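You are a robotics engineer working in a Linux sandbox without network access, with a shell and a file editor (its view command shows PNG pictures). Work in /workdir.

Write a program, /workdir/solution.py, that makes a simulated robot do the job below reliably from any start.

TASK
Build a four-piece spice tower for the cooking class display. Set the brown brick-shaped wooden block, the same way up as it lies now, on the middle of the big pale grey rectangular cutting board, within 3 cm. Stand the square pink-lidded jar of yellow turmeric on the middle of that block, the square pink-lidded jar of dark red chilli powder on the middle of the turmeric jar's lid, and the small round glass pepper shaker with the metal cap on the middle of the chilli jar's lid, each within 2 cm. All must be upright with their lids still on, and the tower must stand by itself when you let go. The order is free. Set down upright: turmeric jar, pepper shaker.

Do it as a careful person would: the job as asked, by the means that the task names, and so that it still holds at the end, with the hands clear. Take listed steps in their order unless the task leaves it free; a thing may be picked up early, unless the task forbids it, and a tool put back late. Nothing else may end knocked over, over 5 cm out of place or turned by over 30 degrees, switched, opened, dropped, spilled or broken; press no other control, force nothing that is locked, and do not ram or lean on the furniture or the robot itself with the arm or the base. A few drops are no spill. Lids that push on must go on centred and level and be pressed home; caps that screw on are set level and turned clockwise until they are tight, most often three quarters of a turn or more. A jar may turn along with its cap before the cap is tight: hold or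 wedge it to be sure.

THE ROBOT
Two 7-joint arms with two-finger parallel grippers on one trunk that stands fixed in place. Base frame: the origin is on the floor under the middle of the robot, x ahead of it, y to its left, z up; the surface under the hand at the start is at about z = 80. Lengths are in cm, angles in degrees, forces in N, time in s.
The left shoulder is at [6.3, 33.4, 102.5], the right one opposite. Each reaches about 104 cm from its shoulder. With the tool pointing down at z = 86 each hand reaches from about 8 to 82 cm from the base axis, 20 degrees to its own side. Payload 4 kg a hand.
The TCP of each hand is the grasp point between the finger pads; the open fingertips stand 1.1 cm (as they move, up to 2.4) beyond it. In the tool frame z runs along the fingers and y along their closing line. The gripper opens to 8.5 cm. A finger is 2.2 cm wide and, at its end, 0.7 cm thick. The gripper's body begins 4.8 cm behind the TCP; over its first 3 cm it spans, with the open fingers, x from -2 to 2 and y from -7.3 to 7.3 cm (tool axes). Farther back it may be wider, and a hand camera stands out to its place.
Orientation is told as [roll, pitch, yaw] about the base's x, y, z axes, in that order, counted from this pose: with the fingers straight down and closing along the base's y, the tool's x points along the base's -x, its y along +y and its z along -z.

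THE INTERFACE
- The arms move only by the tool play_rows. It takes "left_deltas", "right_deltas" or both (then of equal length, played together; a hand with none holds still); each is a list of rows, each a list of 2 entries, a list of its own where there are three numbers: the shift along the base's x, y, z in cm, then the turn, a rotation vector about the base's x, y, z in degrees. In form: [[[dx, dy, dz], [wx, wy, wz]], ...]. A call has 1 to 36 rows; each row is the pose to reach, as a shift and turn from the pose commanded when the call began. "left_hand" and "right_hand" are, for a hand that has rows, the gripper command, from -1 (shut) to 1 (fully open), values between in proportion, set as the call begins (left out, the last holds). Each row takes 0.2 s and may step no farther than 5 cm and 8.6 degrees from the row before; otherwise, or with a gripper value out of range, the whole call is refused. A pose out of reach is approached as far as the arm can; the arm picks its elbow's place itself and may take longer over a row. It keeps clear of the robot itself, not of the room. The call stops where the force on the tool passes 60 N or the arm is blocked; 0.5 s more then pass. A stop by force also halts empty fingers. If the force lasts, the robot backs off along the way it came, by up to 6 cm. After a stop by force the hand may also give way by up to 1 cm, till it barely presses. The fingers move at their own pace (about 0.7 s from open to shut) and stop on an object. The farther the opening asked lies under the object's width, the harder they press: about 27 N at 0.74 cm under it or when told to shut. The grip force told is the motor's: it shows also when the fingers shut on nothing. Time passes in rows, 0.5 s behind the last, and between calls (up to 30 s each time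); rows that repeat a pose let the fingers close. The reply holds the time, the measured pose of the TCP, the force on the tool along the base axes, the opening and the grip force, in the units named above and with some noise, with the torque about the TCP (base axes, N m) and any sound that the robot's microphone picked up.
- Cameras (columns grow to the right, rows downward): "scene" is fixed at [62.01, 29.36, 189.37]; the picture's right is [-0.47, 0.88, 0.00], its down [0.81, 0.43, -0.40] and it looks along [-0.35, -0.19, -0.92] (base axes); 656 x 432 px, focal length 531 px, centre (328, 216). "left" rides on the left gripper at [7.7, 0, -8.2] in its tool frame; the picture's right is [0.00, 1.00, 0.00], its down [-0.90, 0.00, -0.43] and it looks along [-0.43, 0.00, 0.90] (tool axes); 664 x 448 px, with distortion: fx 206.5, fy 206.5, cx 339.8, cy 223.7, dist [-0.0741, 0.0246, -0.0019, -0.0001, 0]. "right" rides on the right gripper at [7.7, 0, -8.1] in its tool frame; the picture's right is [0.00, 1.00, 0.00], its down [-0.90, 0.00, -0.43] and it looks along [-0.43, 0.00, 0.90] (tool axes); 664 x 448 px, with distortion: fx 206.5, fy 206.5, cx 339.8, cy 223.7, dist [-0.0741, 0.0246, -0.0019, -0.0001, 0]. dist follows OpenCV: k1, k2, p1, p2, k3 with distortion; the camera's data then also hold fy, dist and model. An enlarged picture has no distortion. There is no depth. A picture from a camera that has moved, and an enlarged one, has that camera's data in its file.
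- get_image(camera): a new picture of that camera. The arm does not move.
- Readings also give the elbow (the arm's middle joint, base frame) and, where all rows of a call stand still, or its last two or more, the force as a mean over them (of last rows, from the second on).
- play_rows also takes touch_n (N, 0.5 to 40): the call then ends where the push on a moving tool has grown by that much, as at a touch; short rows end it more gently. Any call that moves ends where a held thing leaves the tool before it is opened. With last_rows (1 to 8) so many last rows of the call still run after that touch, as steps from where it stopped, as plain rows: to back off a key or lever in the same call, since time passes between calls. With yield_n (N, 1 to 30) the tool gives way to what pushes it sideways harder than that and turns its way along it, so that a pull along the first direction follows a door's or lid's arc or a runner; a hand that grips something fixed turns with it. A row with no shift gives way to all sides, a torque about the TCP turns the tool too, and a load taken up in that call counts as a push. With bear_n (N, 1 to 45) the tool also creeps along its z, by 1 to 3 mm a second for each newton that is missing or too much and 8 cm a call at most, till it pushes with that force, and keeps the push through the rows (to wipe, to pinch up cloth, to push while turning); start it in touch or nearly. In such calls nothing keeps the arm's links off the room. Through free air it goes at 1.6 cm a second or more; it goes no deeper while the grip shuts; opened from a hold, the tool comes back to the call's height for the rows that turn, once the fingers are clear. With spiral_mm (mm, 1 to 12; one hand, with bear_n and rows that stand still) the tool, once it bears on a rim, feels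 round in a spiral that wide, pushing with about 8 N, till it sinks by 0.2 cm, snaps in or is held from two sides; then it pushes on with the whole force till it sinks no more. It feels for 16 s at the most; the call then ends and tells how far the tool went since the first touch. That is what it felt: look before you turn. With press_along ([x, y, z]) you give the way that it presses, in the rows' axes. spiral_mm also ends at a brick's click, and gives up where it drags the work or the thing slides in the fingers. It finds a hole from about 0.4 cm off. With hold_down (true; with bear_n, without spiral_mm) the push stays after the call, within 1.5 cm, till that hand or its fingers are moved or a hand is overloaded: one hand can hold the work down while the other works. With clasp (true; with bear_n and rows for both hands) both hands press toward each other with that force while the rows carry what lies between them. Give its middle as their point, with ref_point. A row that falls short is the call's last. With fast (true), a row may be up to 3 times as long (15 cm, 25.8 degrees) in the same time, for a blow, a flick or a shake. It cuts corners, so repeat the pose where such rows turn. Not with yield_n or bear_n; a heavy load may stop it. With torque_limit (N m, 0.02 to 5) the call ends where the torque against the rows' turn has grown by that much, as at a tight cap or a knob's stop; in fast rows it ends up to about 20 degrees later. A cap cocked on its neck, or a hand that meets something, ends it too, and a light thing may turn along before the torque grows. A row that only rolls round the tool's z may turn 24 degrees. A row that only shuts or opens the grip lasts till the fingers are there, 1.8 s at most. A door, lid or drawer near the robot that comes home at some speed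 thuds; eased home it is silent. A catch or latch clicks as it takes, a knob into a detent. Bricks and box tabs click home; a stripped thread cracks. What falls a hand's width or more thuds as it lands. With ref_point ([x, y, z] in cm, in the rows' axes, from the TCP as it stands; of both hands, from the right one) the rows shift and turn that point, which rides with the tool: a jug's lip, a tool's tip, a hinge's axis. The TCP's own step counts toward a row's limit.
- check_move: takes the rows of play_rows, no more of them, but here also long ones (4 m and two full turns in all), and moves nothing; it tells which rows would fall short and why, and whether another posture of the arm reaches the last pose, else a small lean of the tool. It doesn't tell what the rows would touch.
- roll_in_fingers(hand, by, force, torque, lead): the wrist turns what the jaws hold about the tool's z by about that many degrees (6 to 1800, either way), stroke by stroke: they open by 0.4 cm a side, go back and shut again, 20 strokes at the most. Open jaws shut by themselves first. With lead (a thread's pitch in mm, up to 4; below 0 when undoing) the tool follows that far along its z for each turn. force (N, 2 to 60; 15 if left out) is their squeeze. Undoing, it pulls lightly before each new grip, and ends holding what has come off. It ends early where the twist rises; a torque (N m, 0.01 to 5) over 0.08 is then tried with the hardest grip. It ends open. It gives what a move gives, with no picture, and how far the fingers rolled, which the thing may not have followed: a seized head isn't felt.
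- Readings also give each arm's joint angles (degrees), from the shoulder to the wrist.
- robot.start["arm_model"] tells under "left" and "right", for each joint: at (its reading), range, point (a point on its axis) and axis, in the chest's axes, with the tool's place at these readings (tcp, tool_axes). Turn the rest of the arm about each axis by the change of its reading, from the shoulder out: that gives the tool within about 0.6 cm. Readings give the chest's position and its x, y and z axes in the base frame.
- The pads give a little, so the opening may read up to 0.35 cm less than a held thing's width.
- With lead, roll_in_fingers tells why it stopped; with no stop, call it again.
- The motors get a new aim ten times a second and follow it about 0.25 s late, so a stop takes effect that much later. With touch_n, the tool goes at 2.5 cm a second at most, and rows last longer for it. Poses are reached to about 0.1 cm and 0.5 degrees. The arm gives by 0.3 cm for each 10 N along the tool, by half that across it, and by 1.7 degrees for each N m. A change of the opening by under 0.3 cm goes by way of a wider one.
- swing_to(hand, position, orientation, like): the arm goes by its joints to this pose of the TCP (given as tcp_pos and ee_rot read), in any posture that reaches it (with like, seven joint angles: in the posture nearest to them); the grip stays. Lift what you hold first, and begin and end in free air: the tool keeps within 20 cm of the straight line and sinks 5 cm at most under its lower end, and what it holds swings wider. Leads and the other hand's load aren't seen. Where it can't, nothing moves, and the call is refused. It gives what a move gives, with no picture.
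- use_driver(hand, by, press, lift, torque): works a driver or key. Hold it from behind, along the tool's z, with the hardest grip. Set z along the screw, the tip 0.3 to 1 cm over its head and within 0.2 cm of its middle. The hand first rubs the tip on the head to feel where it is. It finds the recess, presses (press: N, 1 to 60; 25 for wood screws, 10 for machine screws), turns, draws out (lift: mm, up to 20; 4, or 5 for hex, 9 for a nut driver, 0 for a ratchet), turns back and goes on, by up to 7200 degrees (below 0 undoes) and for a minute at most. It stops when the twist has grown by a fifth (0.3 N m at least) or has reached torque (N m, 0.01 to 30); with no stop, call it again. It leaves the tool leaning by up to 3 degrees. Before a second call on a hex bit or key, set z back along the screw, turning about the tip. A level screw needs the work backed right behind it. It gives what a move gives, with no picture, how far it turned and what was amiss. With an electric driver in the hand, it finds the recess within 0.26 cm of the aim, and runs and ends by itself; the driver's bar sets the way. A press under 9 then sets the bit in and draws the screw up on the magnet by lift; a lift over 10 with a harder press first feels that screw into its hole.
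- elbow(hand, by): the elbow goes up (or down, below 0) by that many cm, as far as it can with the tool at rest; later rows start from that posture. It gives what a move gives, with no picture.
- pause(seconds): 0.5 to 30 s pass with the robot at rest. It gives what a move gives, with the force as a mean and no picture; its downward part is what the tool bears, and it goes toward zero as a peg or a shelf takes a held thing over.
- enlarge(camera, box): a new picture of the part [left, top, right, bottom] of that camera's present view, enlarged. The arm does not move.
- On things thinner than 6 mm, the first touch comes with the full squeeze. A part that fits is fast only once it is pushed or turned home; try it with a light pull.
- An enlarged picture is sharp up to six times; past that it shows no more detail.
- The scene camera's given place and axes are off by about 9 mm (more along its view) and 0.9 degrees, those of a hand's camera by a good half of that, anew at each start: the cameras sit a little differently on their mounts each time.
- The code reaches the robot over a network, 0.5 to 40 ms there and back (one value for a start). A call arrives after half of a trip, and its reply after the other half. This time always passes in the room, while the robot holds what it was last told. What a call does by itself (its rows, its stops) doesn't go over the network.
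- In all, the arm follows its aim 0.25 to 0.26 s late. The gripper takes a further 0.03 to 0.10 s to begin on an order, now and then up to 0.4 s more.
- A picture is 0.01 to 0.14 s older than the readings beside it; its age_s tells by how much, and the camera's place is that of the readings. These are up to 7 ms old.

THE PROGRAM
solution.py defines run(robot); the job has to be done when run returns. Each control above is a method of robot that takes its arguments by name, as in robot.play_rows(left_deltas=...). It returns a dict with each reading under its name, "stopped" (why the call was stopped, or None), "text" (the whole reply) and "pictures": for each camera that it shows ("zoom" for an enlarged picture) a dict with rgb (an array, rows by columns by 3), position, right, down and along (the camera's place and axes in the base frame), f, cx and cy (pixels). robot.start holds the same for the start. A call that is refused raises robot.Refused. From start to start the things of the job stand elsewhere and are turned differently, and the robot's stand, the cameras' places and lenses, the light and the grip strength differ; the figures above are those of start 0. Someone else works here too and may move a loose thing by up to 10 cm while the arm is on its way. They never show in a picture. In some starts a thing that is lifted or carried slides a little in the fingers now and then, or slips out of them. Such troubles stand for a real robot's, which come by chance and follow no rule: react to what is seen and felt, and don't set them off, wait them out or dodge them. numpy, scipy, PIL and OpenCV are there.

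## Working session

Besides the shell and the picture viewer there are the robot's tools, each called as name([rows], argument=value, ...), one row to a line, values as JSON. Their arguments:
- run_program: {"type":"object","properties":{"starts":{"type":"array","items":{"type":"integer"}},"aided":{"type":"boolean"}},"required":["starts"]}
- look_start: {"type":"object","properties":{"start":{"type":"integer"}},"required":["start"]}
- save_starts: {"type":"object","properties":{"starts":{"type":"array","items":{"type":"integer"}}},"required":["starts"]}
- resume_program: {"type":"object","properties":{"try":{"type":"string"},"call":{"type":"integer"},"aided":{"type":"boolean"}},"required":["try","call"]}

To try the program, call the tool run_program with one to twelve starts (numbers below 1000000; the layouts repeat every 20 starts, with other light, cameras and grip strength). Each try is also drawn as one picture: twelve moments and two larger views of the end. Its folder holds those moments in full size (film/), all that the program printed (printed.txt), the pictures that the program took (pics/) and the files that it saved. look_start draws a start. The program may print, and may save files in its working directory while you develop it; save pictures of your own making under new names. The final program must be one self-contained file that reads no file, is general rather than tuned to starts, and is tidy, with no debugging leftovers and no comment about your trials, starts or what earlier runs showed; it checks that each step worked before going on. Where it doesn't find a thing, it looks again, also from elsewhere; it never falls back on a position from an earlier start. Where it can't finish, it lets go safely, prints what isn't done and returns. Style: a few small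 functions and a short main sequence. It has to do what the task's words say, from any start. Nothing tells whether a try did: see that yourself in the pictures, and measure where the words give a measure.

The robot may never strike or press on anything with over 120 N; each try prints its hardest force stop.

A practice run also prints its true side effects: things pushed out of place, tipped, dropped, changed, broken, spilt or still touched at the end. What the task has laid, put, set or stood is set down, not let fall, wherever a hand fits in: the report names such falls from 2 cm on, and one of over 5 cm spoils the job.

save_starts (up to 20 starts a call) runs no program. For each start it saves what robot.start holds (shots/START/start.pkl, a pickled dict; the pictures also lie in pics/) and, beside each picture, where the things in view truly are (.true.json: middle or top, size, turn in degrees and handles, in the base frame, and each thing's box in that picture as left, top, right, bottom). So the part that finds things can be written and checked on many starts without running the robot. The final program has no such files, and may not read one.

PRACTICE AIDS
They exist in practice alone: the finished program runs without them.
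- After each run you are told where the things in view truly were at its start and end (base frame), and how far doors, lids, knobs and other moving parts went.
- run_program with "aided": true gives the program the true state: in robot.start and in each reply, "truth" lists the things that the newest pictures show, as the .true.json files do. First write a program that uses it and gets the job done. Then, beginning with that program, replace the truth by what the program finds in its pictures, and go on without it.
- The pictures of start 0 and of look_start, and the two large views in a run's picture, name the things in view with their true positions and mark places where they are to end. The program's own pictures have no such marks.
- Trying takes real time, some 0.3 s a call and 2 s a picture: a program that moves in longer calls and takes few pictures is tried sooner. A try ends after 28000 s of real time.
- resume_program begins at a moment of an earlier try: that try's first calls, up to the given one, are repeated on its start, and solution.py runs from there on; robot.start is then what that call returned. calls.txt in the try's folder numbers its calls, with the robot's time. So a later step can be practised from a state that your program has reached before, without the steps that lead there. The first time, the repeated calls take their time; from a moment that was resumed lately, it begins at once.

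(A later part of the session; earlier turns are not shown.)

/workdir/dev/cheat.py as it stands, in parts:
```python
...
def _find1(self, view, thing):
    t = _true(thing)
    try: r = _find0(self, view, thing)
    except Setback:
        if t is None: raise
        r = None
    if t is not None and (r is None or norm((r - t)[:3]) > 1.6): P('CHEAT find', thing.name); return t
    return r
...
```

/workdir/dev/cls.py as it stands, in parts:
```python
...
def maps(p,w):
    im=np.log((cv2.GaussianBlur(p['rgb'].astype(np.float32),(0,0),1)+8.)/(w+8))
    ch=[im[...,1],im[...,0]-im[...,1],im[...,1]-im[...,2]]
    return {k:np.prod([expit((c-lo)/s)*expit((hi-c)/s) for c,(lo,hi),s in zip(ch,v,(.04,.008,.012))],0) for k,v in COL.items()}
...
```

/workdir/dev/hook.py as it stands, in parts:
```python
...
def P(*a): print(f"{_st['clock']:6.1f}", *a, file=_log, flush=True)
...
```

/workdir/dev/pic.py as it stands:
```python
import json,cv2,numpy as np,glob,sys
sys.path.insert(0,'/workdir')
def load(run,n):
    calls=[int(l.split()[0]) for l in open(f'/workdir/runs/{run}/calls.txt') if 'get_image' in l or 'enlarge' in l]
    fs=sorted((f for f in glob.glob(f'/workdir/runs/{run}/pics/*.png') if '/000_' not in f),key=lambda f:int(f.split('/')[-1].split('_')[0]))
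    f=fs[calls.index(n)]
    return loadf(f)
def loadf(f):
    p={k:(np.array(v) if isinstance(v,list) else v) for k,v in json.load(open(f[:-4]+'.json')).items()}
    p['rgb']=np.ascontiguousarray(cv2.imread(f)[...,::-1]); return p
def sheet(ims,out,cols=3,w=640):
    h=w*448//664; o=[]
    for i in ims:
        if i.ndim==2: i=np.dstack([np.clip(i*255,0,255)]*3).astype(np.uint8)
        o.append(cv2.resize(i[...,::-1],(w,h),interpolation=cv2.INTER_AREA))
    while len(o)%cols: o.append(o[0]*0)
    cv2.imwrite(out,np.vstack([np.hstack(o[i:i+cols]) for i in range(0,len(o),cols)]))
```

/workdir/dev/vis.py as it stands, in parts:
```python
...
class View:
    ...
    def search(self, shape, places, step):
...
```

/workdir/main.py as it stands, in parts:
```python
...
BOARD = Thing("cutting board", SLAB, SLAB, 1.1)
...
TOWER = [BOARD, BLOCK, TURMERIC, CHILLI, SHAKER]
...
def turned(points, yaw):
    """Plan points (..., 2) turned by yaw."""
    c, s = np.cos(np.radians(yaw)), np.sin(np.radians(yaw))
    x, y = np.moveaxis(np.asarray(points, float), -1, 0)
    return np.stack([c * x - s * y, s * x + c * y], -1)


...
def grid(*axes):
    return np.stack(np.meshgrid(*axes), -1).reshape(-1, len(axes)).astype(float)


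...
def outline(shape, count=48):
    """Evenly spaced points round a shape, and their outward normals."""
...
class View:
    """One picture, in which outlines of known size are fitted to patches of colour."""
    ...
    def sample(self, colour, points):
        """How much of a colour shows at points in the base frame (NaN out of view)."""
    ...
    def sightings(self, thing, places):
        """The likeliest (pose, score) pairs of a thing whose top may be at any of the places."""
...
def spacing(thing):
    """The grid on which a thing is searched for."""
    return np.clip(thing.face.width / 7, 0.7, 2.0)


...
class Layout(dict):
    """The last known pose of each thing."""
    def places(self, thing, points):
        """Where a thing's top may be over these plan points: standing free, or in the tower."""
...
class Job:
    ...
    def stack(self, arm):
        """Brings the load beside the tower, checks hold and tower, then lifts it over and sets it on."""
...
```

```bash
cd /workdir && cat > dev/data.py <<'E'
import sys,glob,pickle,os; sys.path.insert(0,'/workdir/dev'); sys.path.insert(0,'/workdir')
import numpy as np, json, cv2
from pic import loadf
np.set_printoptions(suppress=True,precision=2,linewidth=200)
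N={'cutting board': 'plastic board','wooden block': 'wooden display block', 'turmeric jar': 'turmeric jar lid', 'chilli jar': 'chilli powder jar lid', 'pepper shaker': 'shaker lid'}
def true(truth,name):
    if name=='cutting board' and 'board' in truth: t=truth['board']; return np.r_[t['top'],t['yaw']]
    t=truth.get(N[name]); return None if t is None else np.r_[t['centre'][:2],t['foot_top_z'][1],t['yaw']]
def tilt(truth,name): return truth.get(N[name],{}).get('tilt',0)
def files(run):
    calls=[int(l.split()[0]) for l in open(f'{run}/calls.txt') if 'get_image' in l or 'enlarge' in l]
    fs=sorted((f for f in glob.glob(f'{run}/pics/*.png') if '/000_' not in f),key=lambda f:int(f.split('/')[-1].split('_')[0]))
    return dict(zip(calls,fs))
def items():
    out=[]
    for run in sorted(glob.glob('/workdir/runs/0*')):
        if not os.path.exists(run+'/rec.pkl'): continue
        F=files(run); rec=pickle.load(open(run+'/rec.pkl','rb'))
        if not rec or not rec[0]['truth']: continue
        asked={}
        for r in rec: asked.setdefault(r['n'],[]).append((r['kind'],r['name']))
        if os.path.exists(run+'/pics.pkl'): P=pickle.load(open(run+'/pics.pkl','rb'))
        else: P=list({r['n']:dict(r,who=['?'],side=F[r['n']].split('_')[-1][:-4]) for r in rec}.values())
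        first={}
        for n in sorted(F): first.setdefault(F[n].split('_')[-1][:-4],F[n])
        for p in P:
            if p['n'] not in F: continue
            out.append(dict(run=run.split('/')[-1].replace('start',''),n=p['n'],file=F[p['n']],first=first[p['side']],side=p['side'],who=p['who'],truth=p['truth'],pose=p['pose'],white=p['white'],shift=p['shift'],load=p['load'],width=p['width'],asked=asked.get(p['n'],[])))
    return out
E
cat > /tmp/a.py <<'E'
import sys; sys.path.insert(0,'/workdir/dev')
from data import *; from main import *
I=items(); print(len(I))
T={t.name:t for t in TOWER}
out=[]
for it in I:
    if not it['asked']: continue
    p=loadf(it['file']); v=View.__new__(View); v.picture=p; v.eye=p['position']+it['shift']
    sm=cv2.GaussianBlur(p['rgb'],(0,0),0.7).astype(np.float32); v.maps={c:sm[...,i] for i,c in enumerate('rgb')}
    for kind,name in it['asked']:
        t=true(it['truth'],name); th=T[name]
        if t is None or tilt(it['truth'],name)>4: continue
        pts,nr=outline(th.face,48); pts=turned(pts,t[3])+t[:2]; nr=turned(nr,t[3])
        z=t[2]-th.face.depth*(((v.eye[:2]-pts)*nr).sum(-1)>0)
        b=0.1*th.face.width+0.25 if th is not BOARD else 1.8
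        S=lambda k:np.array([v.sample(c,np.c_[pts+k*nr,z]) for c in 'rgb']).T
        ctx='hold' if kind=='hold' else 'gate' if it['load'] else 'hover' if v.eye[2]-t[2]<16 else 'look'
        out.append(dict(run=it['run'],n=it['n'],name=name,ctx=ctx,white=it['white'],inner=S(-b),outer=S(b),side=it['side']))
pickle.dump(out,open('/tmp/px.pkl','wb')); print(len(out))
E
python /tmp/a.py; python -c "import matplotlib; print(matplotlib.__version__)"
```

```text
1247
1161Traceback (most recent call last):
  File "<string>", line 1, in <module>
    import matplotlib; print(matplotlib.__version__)
    ^^^^^^^^^^^^^^^^^
ModuleNotFoundError: No module named 'matplotlib'
```

```bash
cd /workdir && cat > /tmp/b.py <<'E'
import pickle,numpy as np,cv2,sys
D=pickle.load(open('/tmp/px.pkl','rb'))
off=float(sys.argv[1])
def tones(c,w):
    l=np.log((c+off)/(w+off)); return np.stack([l[:,1],l[:,0]-l[:,1],l[:,1]-l[:,2]],1)
R=[(-2,0.6),(-0.3,0.9),(-0.5,1.3)]
S=330
def plot(pos,neg,a,b,title):
    def H(x):
        h=np.histogram2d(x[:,b],x[:,a],bins=S//2,range=[R[b],R[a]])[0][::-1]
        return cv2.resize(np.clip(np.log1p(h)/4,0,1),(S,S),interpolation=cv2.INTER_NEAREST)
    im=np.dstack([H(pos[1]),H(pos[0]),H(neg)]); im=(im*255).astype(np.uint8).copy()
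    for v in np.arange(-2,2,0.2 if a else 0.5):
        x=int((v-R[a][0])/(R[a][1]-R[a][0])*S)
        if 0<x<S: cv2.line(im,(x,S-6),(x,S),(255,255,255)); cv2.putText(im,'%.1f'%v,(x-10,S-10),0,0.35,(255,255,255))
    for v in np.arange(-2,2,0.2):
        y=S-int((v-R[b][0])/(R[b][1]-R[b][0])*S)
        if 0<y<S: cv2.line(im,(0,y),(6,y),(255,255,255)); cv2.putText(im,'%.1f'%v,(8,y+4),0,0.35,(255,255,255))
    cv2.putText(im,title,(40,14),0,0.45,(255,255,255)); im[:,-1]=90; im[-1]=90
    return im
rows=[]
for name in ('wooden block','turmeric jar','chilli jar','pepper shaker'):
    g=lambda f,k:(lambda x:x[~np.isnan(x).any(1)])(np.concatenate([tones(d[k],d['white']) for d in D if d['name']==name and f(d)]))
    pos=(g(lambda d:d['ctx']!='hold','inner'),g(lambda d:d['ctx']=='hold','inner')); neg=g(lambda d:True,'outer')
    rows.append(np.hstack([plot(pos,neg,0,1,name+' L,RG'),plot(pos,neg,0,2,'L,GB'),plot(pos,neg,1,2,'RG,GB')]))
cv2.imwrite('/tmp/s.png',np.vstack(rows))
E
python /tmp/b.py 25
```

```text
(no output)
```

View /tmp/s.png

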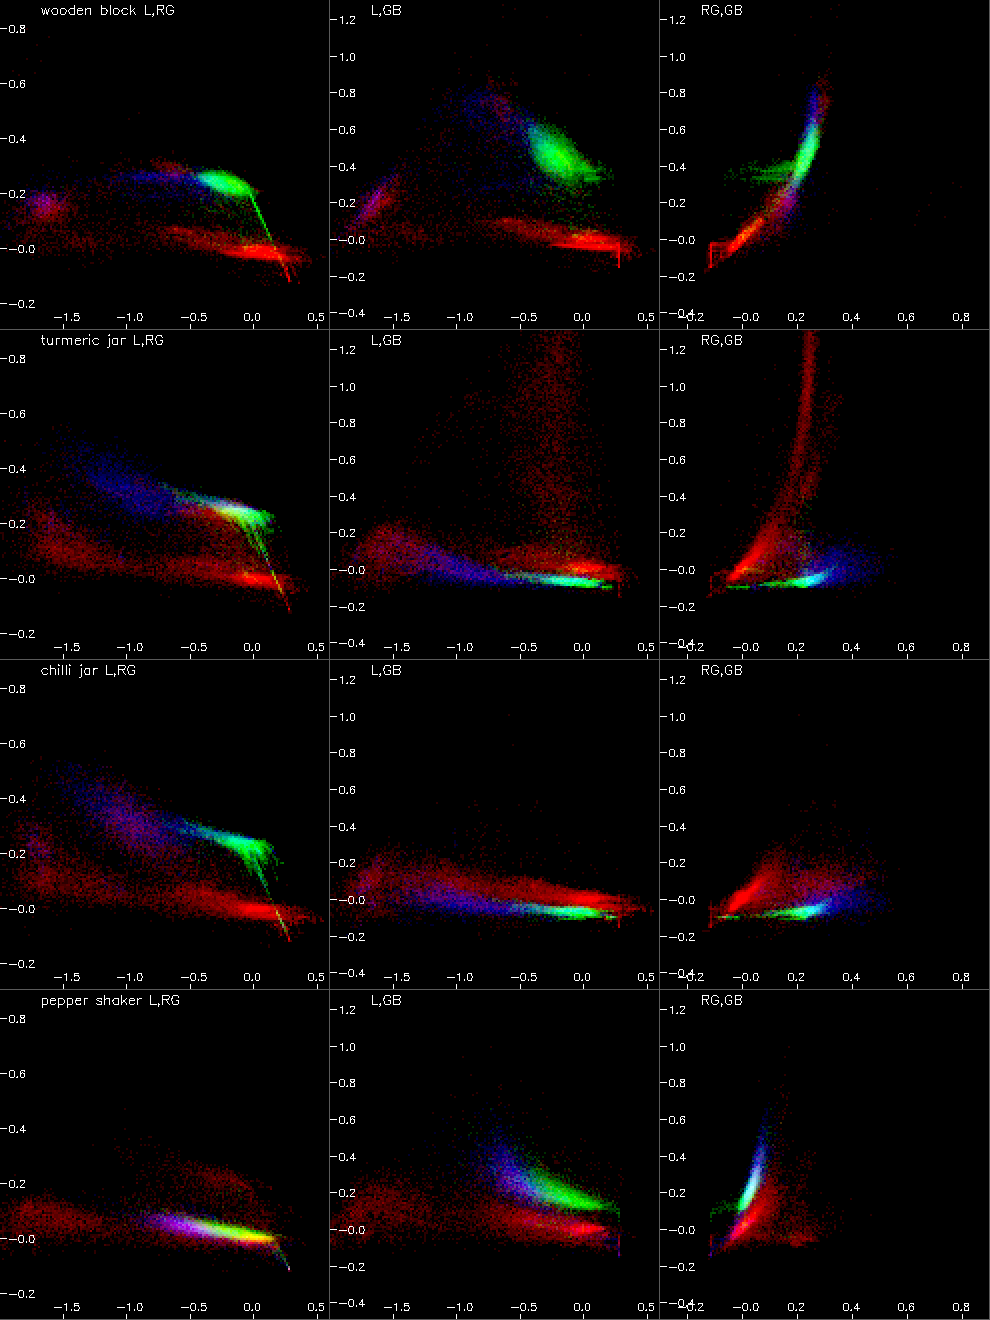

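```bash
cd /workdir && cat > /tmp/a.py <<'E'
import sys; sys.path.insert(0,'/workdir/dev')
from data import *; from pic import sheet
import re
ims=[]
for run in ('015_start210','015_start315','015_start394','015_start320'):
    F=files('runs/'+run); n=0
    for l in open(f'runs/{run}/log.txt'):
        m=re.search(r'pic (\d+)',l)
        if m: n=int(m[1])
        if 'CHEAT find' in l:
            im=loadf(F[n])['rgb'].copy(); cv2.putText(im,run[-3:]+' '+str(n)+l.split('find')[1][:-1],(10,430),0,0.9,(0,0,255),2); ims.append(im)
print(len(ims)); sheet(ims,'/tmp/s.png',cols=4,w=400)
E
python /tmp/a.py
```

```text
18
```

View /tmp/s.png

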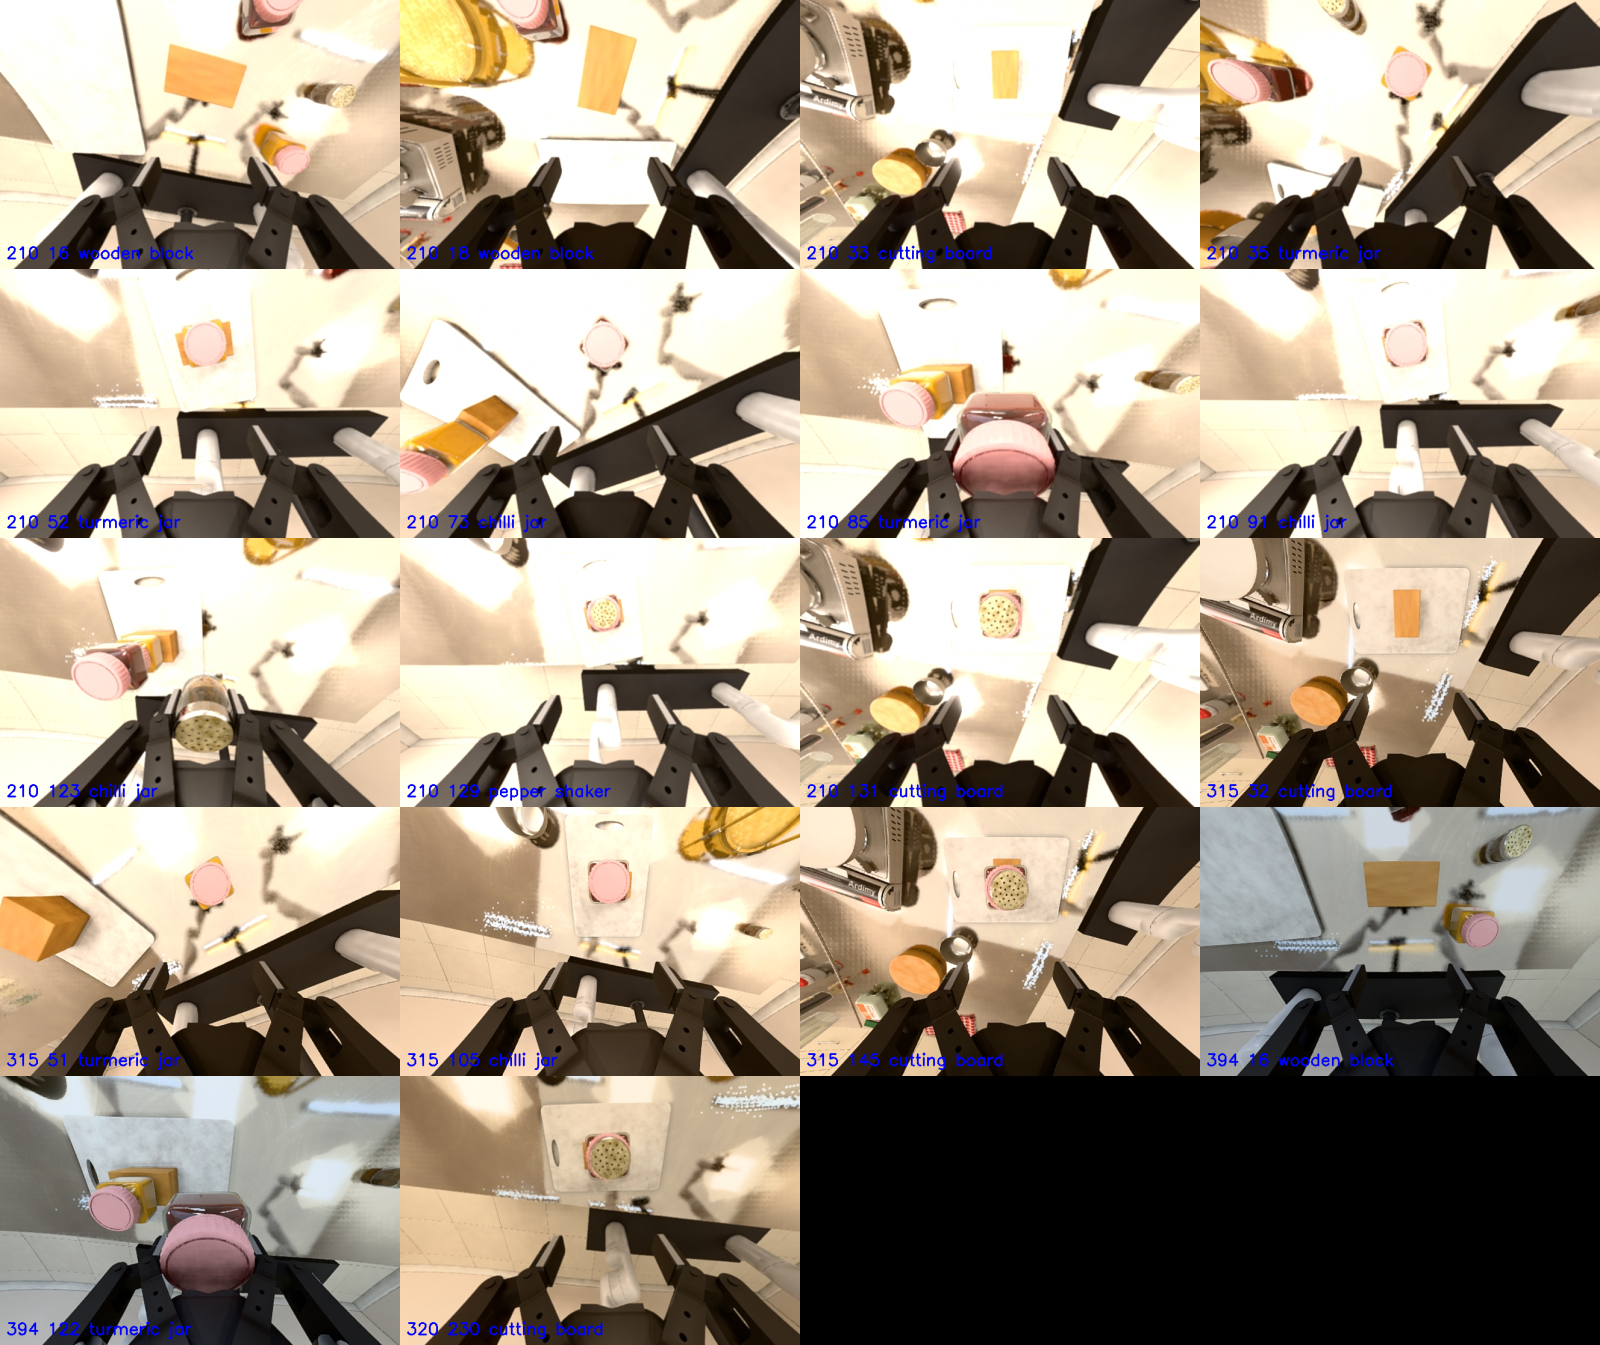

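```bash
cd /workdir && cp main.py dev/main_v1.py && cat > dev/v2.py <<'E'
from main import *
import main
# Ranges of brightness, redness and yellowness (see View).
COLOURS = {
    "grey": ((-0.35, 0.7), (-0.2, 0.03), (-0.25, 0.02)),
    "pink": ((-1.5, 0.6), (0.12, 0.55), (-0.25, -0.0)),
    "wood": ((-1.2, 0.5), (0.12, 0.33), (0.2, 0.85)),
    "yellow": ((-1.2, 0.5), (0.1, 0.4), (0.65, 3.0)),
    "red": ((-2.0, -0.5), (0.12, 1.2), (-0.25, 0.15)),
    "brass": ((-1.1, 0.5), (-0.1, 0.06), (0.07, 0.7)),
}
PAR=dict(soft=(0.08,0.015,0.02), slack=0.18, W={'grey':(8,40,40),'pink':(4,16,16),'wood':(5,12,12),'brass':(2.5,20,20)})
class View(main.View):
    def __init__(self, picture, white, shift):
        self.picture, self.eye = picture, picture["position"] + shift
        smooth = cv2.GaussianBlur(picture["rgb"], (0, 0), 0.7)
        red, green, blue = np.log((smooth + 25.0) / (white + 25.0)).astype(np.float32).transpose(2, 0, 1)
        tones = np.dstack([green, red - 0.92 * green, 1.1 * green - blue])
        clipped = np.dstack([0*red, PAR['slack']*(smooth[..., 0] > 250), 0*red])
        self.maps = {}
        for name, ranges in COLOURS.items():
            low, high = np.transpose(ranges)
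            like = expit((tones + clipped - low) / PAR['soft']) * expit((high - tones) / PAR['soft'])
            self.maps[name] = np.dstack([like.prod(-1), tones*PAR['W'].get(name,1)]).astype(np.float32)

    def sample4(self, colour, points):
        p = self.picture
        x, y, z = np.moveaxis(((points - self.eye) @ np.array([p["right"], p["down"], p["along"]]).T).astype(np.float32), -1, 0)
        x, y = x / np.maximum(z, 0.1), y / np.maximum(z, 0.1)
        k1, k2, p1, p2, k3 = map(float,p.get("dist", np.zeros(5)))
        r2 = x * x + y * y
        gain = 1 + r2 * (k1 + r2 * (k2 + r2 * k3)) + 2 * (p1 * y + p2 * x)
        row, col = (y * gain + p1 * r2) * p.get("fy", p["f"]) + p["cy"], (x * gain + p2 * r2) * p["f"] + p["cx"]
        return cv2.remap(self.maps[colour], np.atleast_2d(col), np.atleast_2d(row), cv2.INTER_LINEAR, borderValue=(np.nan,)*4)
    def sample(self, colour, points):
        if len(points)==0: return np.zeros(points.shape[:-1])
        return self.sample4(colour, points)[...,0].reshape(points.shape[:-1])

    def match(self, shape, poses, band):
        if len(poses)==0: return np.zeros(0)
        points, normals = (turned(part, poses[:, 3:]) for part in outline(shape))
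        points = points + poses[:, None, :2]
        z = poses[:, 2:3] - shape.depth * (((self.eye[:2] - points) * normals).sum(-1) > 0)
        inner, outer = (self.sample4(shape.colour, np.dstack([points + side * normals, z])) for side in (-band, band))
        like = np.nan_to_num(inner[..., :1])
        own = (like * np.nan_to_num(inner[..., 1:])).sum(1, keepdims=True) / (like.sum(1, keepdims=True) + 1e-6)
        edge = np.tanh(norm(outer[..., 1:] - own, axis=-1) - norm(inner[..., 1:] - own, axis=-1))
        return (like[..., 0] * np.nan_to_num(edge)).mean(1)
E
cat > dev/evf.py <<'E'
import sys; sys.path.insert(0,'/workdir/dev')
from data import *
import importlib, time
from multiprocessing import Pool
M=importlib.import_module(sys.argv[1]); 
if len(sys.argv)>3: exec(sys.argv[3],M.__dict__)
cv2.setNumThreads(1)
T={t.name:t for t in M.TOWER}
want=sys.argv[2].split(',')
def one(it):
    res=[]
    asked=[(k,n) for k,n in it['asked'] if (k+':'+n.split()[0]) in want or k in want]
    if not asked: return res
    v=M.View(loadf(it['file']),it['white'],it['shift'])
    for kind,name in asked:
        t=true(it['truth'],name); th=T[name]
        if t is None or tilt(it['truth'],name)>8: continue
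        if kind=='find':
            L=M.Layout(); b=true(it['truth'],'cutting board')
            if b is not None: L[M.BOARD]=b
            elif t[2]>80.5+th.height: L[M.BOARD]=np.r_[t[:2],81.1,0]
            st=np.arange(-12,12.1,M.spacing(th)); rng=np.random.default_rng(it['n'])
            seen=v.sightings(th,L.places(th,t[:2]+rng.uniform(-1,1,2)+M.grid(st,st)))
            e=[M.norm((p-t)[:3]) for p,s in seen]
            good=max([(s,k) for (p,s),k in zip(seen,e) if k<1.8],default=(0,9)); bad=max([s for (p,s),k in zip(seen,e) if k>=1.8],default=0)
            p=[p for p,s in seen if s==good[0]]; sy=th.symmetry or 180
            ye=abs((p[0][3]-t[3]+sy/2)%sy-sy/2) if p and th is not M.SHAKER else 0
            res.append((it['run'],it['n'],'gate' if it['load'] else 'find',name,good[0],bad,good[1],ye))
        else:
            nom=it['pose']+(0,0,th.grip,0); d=(t-nom)[:3]; d[:2]=M.turned(d[:2],-nom[3])
            sl=M.grid(np.arange(-4,4.1,0.25),np.arange(-4,0.6,0.25))
            poses=nom+np.c_[M.turned(sl*(1,0),nom[3]),sl[:,1],np.zeros(len(sl))]
            sc=sum(v.match(th.face,poses,b) for b in getattr(M,'HB',(0.25,0.5)))/len(getattr(M,'HB',(0.25,0.5)))
            e=M.norm(sl-d[[0,2]],axis=1)
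            res.append((it['run'],it['n'],'hold',name,sc[e<1.2].max(initial=0),sc[e>=1.5].max(),e[sc.argmax()],0))
    return res
if __name__=='__main__':
    t0=time.time()
    with Pool(2) as P: R=[r for rs in P.map(one,items(),chunksize=8) for r in rs]
    for key in sorted({r[2:4] for r in R}):
        r=[x for x in R if x[2:4]==key]; a=np.array([x[4:] for x in r],float); m=a[:,0]-a[:,1]
        print(key[0],key[1][:8].ljust(8),len(r),'score',np.percentile(a[:,0],[0,2,10,50]),'false',np.percentile(a[:,1],[50,98,100]),'err',np.percentile(a[:,2],[50,90,98]),'yaw',np.percentile(a[:,3],[90,98]),'wrong',(m<=0).sum(),[(r[i][0],r[i][1],round(float(m[i]),2)) for i in np.argsort(m)[:3]])
    print(round(time.time()-t0),'s')
E
python dev/evf.py main find,hold; python dev/evf.py v2 find,hold
```

```text
find chilli j 154 score [0.   0.47 0.73 0.92] false [0.   0.33 0.35] err [0.24 0.5  0.95] yaw [3.51 5.87] wrong 2 [('015_210', 73, 0.0), ('015_210', 91, 0.0), ('015_315', 105, 0.14)]
find cutting  71 score [0.   0.   0.   0.54] false [0.   0.47 0.47] err [0.39 9.   9.  ] yaw [0.89 0.98] wrong 10 [('009_203', 67, -0.47), ('009_203', 472, -0.47), ('009_203', 308, -0.46)]
find pepper s 143 score [0.26 0.59 0.71 0.82] false [0.22 0.31 0.32] err [0.22 0.46 0.7 ] yaw [0. 0.] wrong 0 [('015_210', 129, 0.01), ('008_203', 189, 0.34), ('009_212', 250, 0.36)]
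find turmeric 166 score [0.   0.58 0.89 1.  ] false [0.   0.35 0.36] err [0.23 0.84 1.17] yaw [2.69 7.18] wrong 2 [('015_210', 35, 0.0), ('015_210', 52, 0.0), ('015_315', 51, 0.36)]
find wooden b 218 score [0.   0.08 0.56 0.96] false [0.51 0.56 0.64] err [0.23 0.89 6.45] yaw [0.95 2.58] wrong 5 [('009_203', 295, -0.64), ('009_203', 251, -0.6), ('009_210', 102, 0.0)]
gate chilli j 25 score [0.   0.29 0.62 0.66] false [0.25 0.33 0.33] err [0.53 1.04 5.36] yaw [35.43 38.33] wrong 1 [('015_210', 123, -0.26), ('015_394', 160, 0.29), ('015_315', 137, 0.31)]
gate turmeric 26 score [0.   0.3  0.68 0.83] false [0.29 0.31 0.31] err [0.18 0.56 5.03] yaw [ 4.3  14.12] wrong 1 [('015_210', 85, 0.0), ('015_315', 99, 0.32), ('015_379', 188, 0.36)]
gate wooden b 26 score [0.51 0.51 0.59 0.75] false [0.39 0.55 0.56] err [0.46 0.86 1.27] yaw [1.05 1.5 ] wrong 0 [('015_210', 46, 0.18), ('015_367', 80, 0.2), ('008_204', 97, 0.28)]
hold chilli j 94 score [0.37 0.42 0.51 0.6 ] false [0.42 0.55 0.61] err [0.47 0.83 2.36] yaw [0. 0.] wrong 5 [('015_315', 99, -0.07), ('015_210', 85, -0.07), ('015_377', 106, -0.03)]
hold pepper s 95 score [0.26 0.43 0.5  0.74] false [0.47 0.68 0.71] err [0.51 0.89 0.98] yaw [0. 0.] wrong 0 [('015_377', 187, 0.01), ('015_320', 172, 0.01), ('015_377', 171, 0.04)]
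hold turmeric 98 score [0.37 0.42 0.47 0.67] false [0.45 0.58 0.6 ] err [0.43 1.69 2.99] yaw [0. 0.] wrong 12 [('015_367', 75, -0.11), ('009_212', 151, -0.1), ('009_212', 73, -0.06)]
hold wooden b 52 score [0.2  0.22 0.29 0.33] false [0.22 0.41 0.45] err [0.36 0.85 0.99] yaw [0. 0.] wrong 0 [('009_212', 24, 0.02), ('015_367', 41, 0.04), ('015_210', 24, 0.05)]
118 s
find chilli j 154 score [0.59 0.82 0.95 0.98] false [0.   0.36 0.37] err [0.18 0.44 0.67] yaw [1.73 3.45] wrong 0 [('015_210', 91, 0.49), ('015_315', 105, 0.56), ('015_210', 73, 0.59)]
find cutting  71 score [0.   0.   0.62 0.73] false [0.   0.4  0.44] err [0.42 0.86 9.  ] yaw [0.89 1.06] wrong 5 [('015_210', 131, -0.44), ('015_210', 33, -0.42), ('015_320', 61, -0.36)]
find pepper s 143 score [0.61 0.83 0.85 0.91] false [0.14 0.47 0.52] err [0.19 0.41 0.66] yaw [0. 0.] wrong 0 [('009_205', 190, 0.42), ('008_208', 145, 0.45), ('009_212', 265, 0.46)]
find turmeric 166 score [0.   0.6  0.9  0.98] false [0.   0.38 0.42] err [0.23 0.73 1.09] yaw [1.77 3.76] wrong 1 [('008_204', 54, 0.0), ('009_203', 509, 0.57), ('009_202', 67, 0.57)]
find wooden b 218 score [0.46 0.51 0.69 0.99] false [0.52 0.59 0.61] err [0.25 0.8  1.43] yaw [0.86 1.09] wrong 0 [('015_364', 32, 0.12), ('009_210', 15, 0.15), ('009_207', 17, 0.16)]
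gate chilli j 25 score [0.38 0.57 0.8  0.94] false [0.32 0.38 0.4 ] err [0.31 0.63 1.01] yaw [13.76 23.58] wrong 0 [('015_210', 123, 0.05), ('008_204', 217, 0.47), ('015_372', 122, 0.49)]
gate turmeric 26 score [0.46 0.67 0.93 0.97] false [0.35 0.44 0.44] err [0.25 0.59 0.99] yaw [5.81 6.94] wrong 0 [('015_210', 85, 0.46), ('008_208', 102, 0.5), ('015_398', 99, 0.54)]
gate wooden b 26 score [0.78 0.78 0.81 0.94] false [0.51 0.58 0.59] err [0.36 0.73 1.07] yaw [0.66 1.07] wrong 0 [('015_210', 46, 0.28), ('015_320', 119, 0.32), ('015_367', 80, 0.35)]
hold chilli j 94 score [0.47 0.53 0.55 0.63] false [0.56 0.73 0.74] err [0.64 4.17 4.67] yaw [0. 0.] wrong 26 [('015_315', 99, -0.21), ('008_201', 100, -0.12), ('008_215', 167, -0.09)]
hold pepper s 95 score [0.64 0.7  0.77 0.9 ] false [0.65 0.77 0.78] err [0.44 0.81 1.03] yaw [0. 0.] wrong 0 [('015_394', 158, 0.06), ('015_377', 187, 0.06), ('015_367', 179, 0.06)]
hold turmeric 98 score [0.59 0.61 0.65 0.75] false [0.61 0.76 0.78] err [0.37 0.91 1.45] yaw [0. 0.] wrong 2 [('015_367', 75, -0.08), ('008_204', 97, -0.02), ('015_377', 71, 0.02)]
hold wooden b 52 score [0.49 0.55 0.57 0.63] false [0.56 0.71 0.72] err [0.49 1.13 1.52] yaw [0. 0.] wrong 3 [('009_215', 53, -0.04), ('009_203', 106, -0.0), ('009_215', 23, -0.0)]
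268 s
```

```bash
cd /workdir && cat > /tmp/a.py <<'E'
import sys; sys.path.insert(0,'/workdir/dev')
from data import *; from main import *
T={t.name:t for t in TOWER}; n=0
for it in items():
    for k,name in it['asked']:
        if k!='hold': continue
        t=true(it['truth'],name); th=T[name]
        if t is None: continue
        n+=1
        nom=it['pose']+(0,0,th.grip,0); d=(t-nom)[:3]; d[:2]=turned(d[:2],-nom[3])
        if abs(d[2])>0.45 or abs(d[0])>0.9 or tilt(it['truth'],name)>2: print(it['run'],it['n'],name[:6],'z%.0f'%it['pose'][2],d,'tilt',tilt(it['truth'],name),'w',it['width'],end=' | ' if n%1 else '\n')
print(n)
E
python /tmp/a.py
```

```text
008_215 167 chilli z104 [-0.21 -0.   -0.5 ] tilt 1 w 7.25
009_203 226 wooden z88 [ 0.31 -0.04 -2.06] tilt 0 w 6.99
009_203 299 wooden z88 [0.46 0.01 0.72] tilt 7 w 6.99
009_203 367 wooden z88 [ 0.29  0.02 -2.08] tilt 0 w 7.0
009_203 398 wooden z88 [ 0.13  0.04 -2.41] tilt 0 w 7.01
009_203 534 turmer z88 [-0.07  0.05 -0.61] tilt 0 w 7.3
009_203 536 turmer z97 [-0.07 -0.05 -0.65] tilt 0 w 7.3
009_203 589 pepper z86 [ 0.53  0.04 -3.26] tilt 0 w 4.39
009_207 52 wooden z88 [ 0.17 -0.01 -2.99] tilt 0 w 7.0
009_207 99 turmer z88 [-0.41 -0.01 -2.86] tilt 0 w 6.8
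009_207 275 pepper z86 [ 0.37  0.06 -3.11] tilt 0 w 4.37
009_207 306 pepper z86 [ 0.03 -0.04 -0.56] tilt 1 w 4.7
009_207 308 pepper z110 [ 0.05 -0.02 -0.52] tilt 0 w 4.7
009_212 182 turmer z97 [ 0.38 -0.01 -0.61] tilt 1 w 7.26
009_212 219 chilli z87 [ 0.05  0.05 -0.76] tilt 0 w 7.3
009_212 221 chilli z104 [ 0.09  0.01 -0.81] tilt 0 w 7.3
009_215 101 turmer z88 [ 0.08 -0.02 -3.24] tilt 0 w 6.73
015_320 172 pepper z86 [-0.19  0.04 -3.09] tilt 0 w 4.44
015_364 89 turmer z88 [ 0.03 -0.01 -0.82] tilt 0 w 7.31
015_364 91 turmer z97 [ 0.02  0.05 -0.76] tilt 0 w 7.31
015_364 128 chilli z104 [-0.07 -0.01 -0.49] tilt 0 w 7.25
015_364 191 pepper z86 [-0.07 -0.02 -3.06] tilt 0 w 4.38
015_367 78 turmer z88 [ 0.25  0.03 -0.45] tilt 1 w 7.29
015_367 80 turmer z97 [ 0.27  0.02 -0.56] tilt 1 w 7.29
015_367 112 chilli z87 [-0.52  0.06 -2.26] tilt 0 w 6.81
015_376 147 pepper z86 [ 0.42 -0.07 -3.14] tilt 0 w 4.46
015_377 44 turmer z88 [-0.14 -0.03 -2.95] tilt 2 w 6.88
015_377 127 chilli z104 [-0.07  0.02 -0.45] tilt 0 w 7.27
015_377 143 pepper z86 [ 0.34 -0.01 -3.12] tilt 0 w 4.43
015_379 56 wooden z88 [ 0.16  0.07 -3.08] tilt 0 w 6.98
015_379 149 turmer z88 [-0.02  0.04 -0.5 ] tilt 0 w 7.3
015_379 151 turmer z97 [ 0.06  0.01 -0.5 ] tilt 0 w 7.3
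015_379 204 pepper z86 [ 0.06 -0.07 -3.16] tilt 0 w 4.4
015_379 249 pepper z86 [ 0.11 -0.03 -0.57] tilt 0 w 4.69
015_379 252 pepper z86 [ 0.13 -0.03 -0.58] tilt 0 w 4.69
015_379 254 pepper z111 [ 0.16  0.02 -0.52] tilt 0 w 4.69
015_394 117 chilli z87 [-0.9  -0.01 -0.03] tilt 1 w 7.26
015_394 120 chilli z87 [-0.93  0.02 -0.01] tilt 1 w 7.26
015_398 137 pepper z110 [ 0.39  0.01 -0.5 ] tilt 0 w 4.69
339
```

```bash
cd /workdir && cat > dev/v2.py <<'E'
from main import *
import main
# Ranges of brightness, redness and yellowness (see View).
COLOURS = {
    "grey": ((-0.35, 0.7), (-0.2, 0.03), (-0.25, 0.02), (8,40,40)),
    "pink": ((-1.5, 0.6), (0.12, 0.55), (-0.25, -0.0), (4,16,16)),
    "wood": ((-1.2, 0.5), (0.12, 0.33), (0.2, 0.85), (5,12,12)),
    "yellow": ((-1.2, 0.5), (0.1, 0.4), (0.65, 3.0), 0),
    "red": ((-2.0, -0.5), (0.12, 1.2), (-0.25, 0.15), 0),
    "brass": ((-1.1, 0.5), (-0.1, 0.06), (0.07, 0.7), (2.5,20,20)),
}
PAR=dict(soft=(0.08,0.015,0.02), slack=0.18, blur=0.7, floor=-1)
def likeness(colour, tones):
    low, high = np.transpose(COLOURS[colour][:3]).astype(np.float32); soft=np.float32(PAR['soft'])
    hidden = tones[..., 3:] * np.float32((0, PAR['slack'], 0))
    return np.nan_to_num((expit((tones[..., :3] + hidden - low) / soft) * expit((high - tones[..., :3]) / soft)).prod(-1))
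class View(main.View):
    def __init__(self, picture, white, shift):
        self.picture, self.eye = picture, picture["position"] + shift
        smooth = cv2.GaussianBlur(picture["rgb"], (0, 0), PAR['blur'])
        red, green, blue = np.log((smooth + 25.0) / (white + 25.0)).transpose(2, 0, 1)
        self.tones = np.dstack([green, red - 0.92 * green, 1.1 * green - blue, smooth[..., 0] > 250]).astype(np.float32)

    def sample4(self, points):
        p = self.picture
        x, y, z = np.moveaxis(((points - self.eye) @ np.array([p["right"], p["down"], p["along"]]).T).astype(np.float32), -1, 0)
        x, y = x / np.maximum(z, 0.1), y / np.maximum(z, 0.1)
        k1, k2, p1, p2, k3 = map(float,p.get("dist", np.zeros(5)))
        r2 = x * x + y * y
        gain = 1 + r2 * (k1 + r2 * (k2 + r2 * k3)) + 2 * (p1 * y + p2 * x)
        row, col = (y * gain + p1 * r2) * p.get("fy", p["f"]) + p["cy"], (x * gain + p2 * r2) * p["f"] + p["cx"]
        return cv2.remap(self.tones, np.atleast_2d(col), np.atleast_2d(row), cv2.INTER_LINEAR, borderValue=(np.nan,)*4)
    def sample(self, colour, points):
        if len(points)==0: return np.zeros(points.shape[:-1])
        return likeness(colour,self.sample4(points)).reshape(points.shape[:-1])

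    def match(self, shape, poses, band):
        if len(poses)==0: return np.zeros(0)
        points, normals = (turned(part, poses[:, 3:]) for part in outline(shape))
        points = points + poses[:, None, :2]
        z = poses[:, 2:3] - shape.depth * (((self.eye[:2] - points) * normals).sum(-1) > 0)
        inner, outer = (self.sample4(np.dstack([points + side * normals, z])) for side in (-band, band))
        like = likeness(shape.colour, inner)[..., None]
        own = (like * np.nan_to_num(inner)).sum(1, keepdims=True) / (like.sum(1, keepdims=True) + 1e-6)
        w = np.float32(COLOURS[shape.colour][3])
        edge = np.maximum(np.tanh(norm((outer - own)[..., :3]*w, axis=-1) - norm((inner - own)[..., :3]*w, axis=-1)), PAR['floor'])
        return (like[..., 0] * np.nan_to_num(edge)).mean(1)
def W(name,w): COLOURS[name]=COLOURS[name][:3]+(w,)
E
cat > dev/evh.py <<'E'
import sys; sys.path.insert(0,'/workdir/dev')
from data import *
import v2 as M
T={t.name:t for t in M.TOWER}
H=[]
for it in items():
    for k,name in it['asked']:
        t=true(it['truth'],name)
        if k=='hold' and t is not None:
            v=M.View(loadf(it['file']),it['white'],it['shift']); v.picture.pop('rgb'); v.tones=v.tones.astype(np.float16)
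            th=T[name]; nom=it['pose']+(0,0,th.grip,0); d=(t-nom)[:3]
            H.append((it['run'],it['n'],th,v,nom,d[2]))
def ev(bands=(0.25,0.5),dx=1.0,names=None):
    for th in M.TOWER[1:]:
        if names and th.name.split()[0] not in names: continue
        R=[]
        for run,n,t,v,nom,dz in H:
            if t is not th: continue
            sl=M.grid(np.arange(-dx,dx+.01,0.25),np.arange(-4,0.8,0.25))
            poses=nom+np.c_[M.turned(sl*(1,0),nom[3]),sl[:,1],np.zeros(len(sl))]
            t16=v.tones; v.tones=t16.astype(np.float32)
            sc=sum(v.match(th.face,poses,b) for b in bands)/len(bands); v.tones=t16
            up=sc[sl[:,1]>-1.5].max(); dn=sc[sl[:,1]<=-1.5].max()
            R.append((run,n,dz<-1.5,up,dn,sl[sc.argmax(),1]-dz))
        a=np.array([r[2:] for r in R],float); s=a[:,0]>0; m=np.where(s,-1,1)*(a[:,1]-a[:,2])
        print(' ',th.name[:6],'held: up',np.percentile(a[~s,1],[0,50]),'margin',np.percentile(m[~s],[0,5,50]),'| slid: up',a[s,1].max().round(2),'margin',np.sort(m[s])[:3],'| dz',np.percentile(a[:,3],[0,50,100]),R[m.argmin()][:2])
if __name__=='__main__':
    for code in sys.argv[1:]: print(code); exec(code)
E
time python dev/evh.py "ev()" "ev((0.4,))" "ev((0.4,),0.5)" "M.W('pink',(2,16,16)); M.W('wood',(2,12,12)); M.W('brass',(1,20,20)); ev((0.4,))" "M.PAR['floor']=0; ev((0.4,))"
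```

```text
ev()
  wooden held: up [0.49 0.62] margin [0.09 0.18 0.27] | slid: up 0.66 margin [0.28 0.29 0.59] | dz [-0.72 -0.    0.45] ('015_367', 41)
  turmer held: up [0.59 0.75] margin [0.04 0.07 0.21] | slid: up 0.35 margin [0.51 0.55 0.59] | dz [-1.4  -0.14  0.9 ] ('015_376', 75)
  chilli held: up [0.44 0.63] margin [-0.06  0.04  0.15] | slid: up 0.49 margin [0.23] | dz [-2.25 -0.    0.67] ('015_377', 106)
  pepper held: up [0.64 0.91] margin [0.3  0.49 0.65] | slid: up 0.57 margin [0.33 0.34 0.36] | dz [-0.34  0.31  0.82] ('015_377', 187)
ev((0.4,))
  wooden held: up [0.55 0.67] margin [0.12 0.21 0.28] | slid: up 0.85 margin [0.1  0.14 0.56] | dz [-0.97 -0.16  0.58] ('009_203', 226)
  turmer held: up [0.64 0.82] margin [0.04 0.09 0.23] | slid: up 0.39 margin [0.55 0.57 0.58] | dz [-1.4  -0.05  0.9 ] ('015_377', 71)
  chilli held: up [0.49 0.69] margin [0.   0.04 0.16] | slid: up 0.51 margin [0.32] | dz [-1.25  0.01  0.67] ('015_377', 106)
  pepper held: up [0.67 0.95] margin [0.28 0.49 0.68] | slid: up 0.52 margin [0.43 0.43 0.47] | dz [-0.64  0.39  1.02] ('015_379', 249)
ev((0.4,),0.5)
  wooden held: up [0.51 0.65] margin [0.12 0.15 0.27] | slid: up 0.85 margin [0.1  0.14 0.56] | dz [-0.97 -0.16  0.58] ('009_203', 226)
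  turmer held: up [0.62 0.82] margin [0.04 0.14 0.31] | slid: up 0.32 margin [0.63 0.66 0.7 ] | dz [-1.4  -0.05  0.9 ] ('015_377', 71)
  chilli held: up [0.46 0.69] margin [0.01 0.05 0.23] | slid: up 0.45 margin [0.38] | dz [-1.19 -0.06  0.67] ('009_203', 552)
  pepper held: up [0.67 0.94] margin [0.31 0.58 0.71] | slid: up 0.48 margin [0.46 0.48 0.52] | dz [-0.34  0.42  0.97] ('015_377', 187)
M.W('pink',(2,16,16)); M.W('wood',(2,12,12)); M.W('brass',(1,20,20)); ev((0.4,))
  wooden held: up [0.56 0.67] margin [0.12 0.24 0.3 ] | slid: up 0.84 margin [0.1  0.15 0.55] | dz [-0.97 -0.17  0.58] ('009_203', 226)
  turmer held: up [0.61 0.82] margin [0.03 0.12 0.28] | slid: up 0.4 margin [0.51 0.55 0.56] | dz [-1.4  -0.08  0.9 ] ('015_377', 71)
  chilli held: up [0.5  0.72] margin [0.02 0.09 0.24] | slid: up 0.5 margin [0.32] | dz [-1.25 -0.06  0.67] ('015_377', 106)
  pepper held: up [0.67 0.95] margin [0.3  0.51 0.69] | slid: up 0.52 margin [0.42 0.43 0.46] | dz [-0.64  0.37  1.16] ('015_379', 249)
M.PAR['floor']=0; ev((0.4,))
  wooden held: up [0.57 0.67] margin [0.09 0.17 0.25] | slid: up 0.84 margin [0.1  0.15 0.55] | dz [-0.97 -0.17  0.58] ('015_367', 41)
  turmer held: up [0.63 0.82] margin [0.05 0.11 0.26] | slid: up 0.4 margin [0.52 0.55 0.56] | dz [-1.4  -0.08  0.9 ] ('009_203', 517)
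  chilli held: up [0.58 0.73] margin [0.01 0.08 0.22] | slid: up 0.5 margin [0.32] | dz [-1.25 -0.09  0.67] ('015_377', 106)
  pepper held: up [0.67 0.95] margin [0.24 0.47 0.65] | slid: up 0.55 margin [0.39 0.42 0.47] | dz [-0.64  0.4   1.16] ('015_379', 249)
real	0m35.307s
user	0m30.959s
sys	0m4.565s
```

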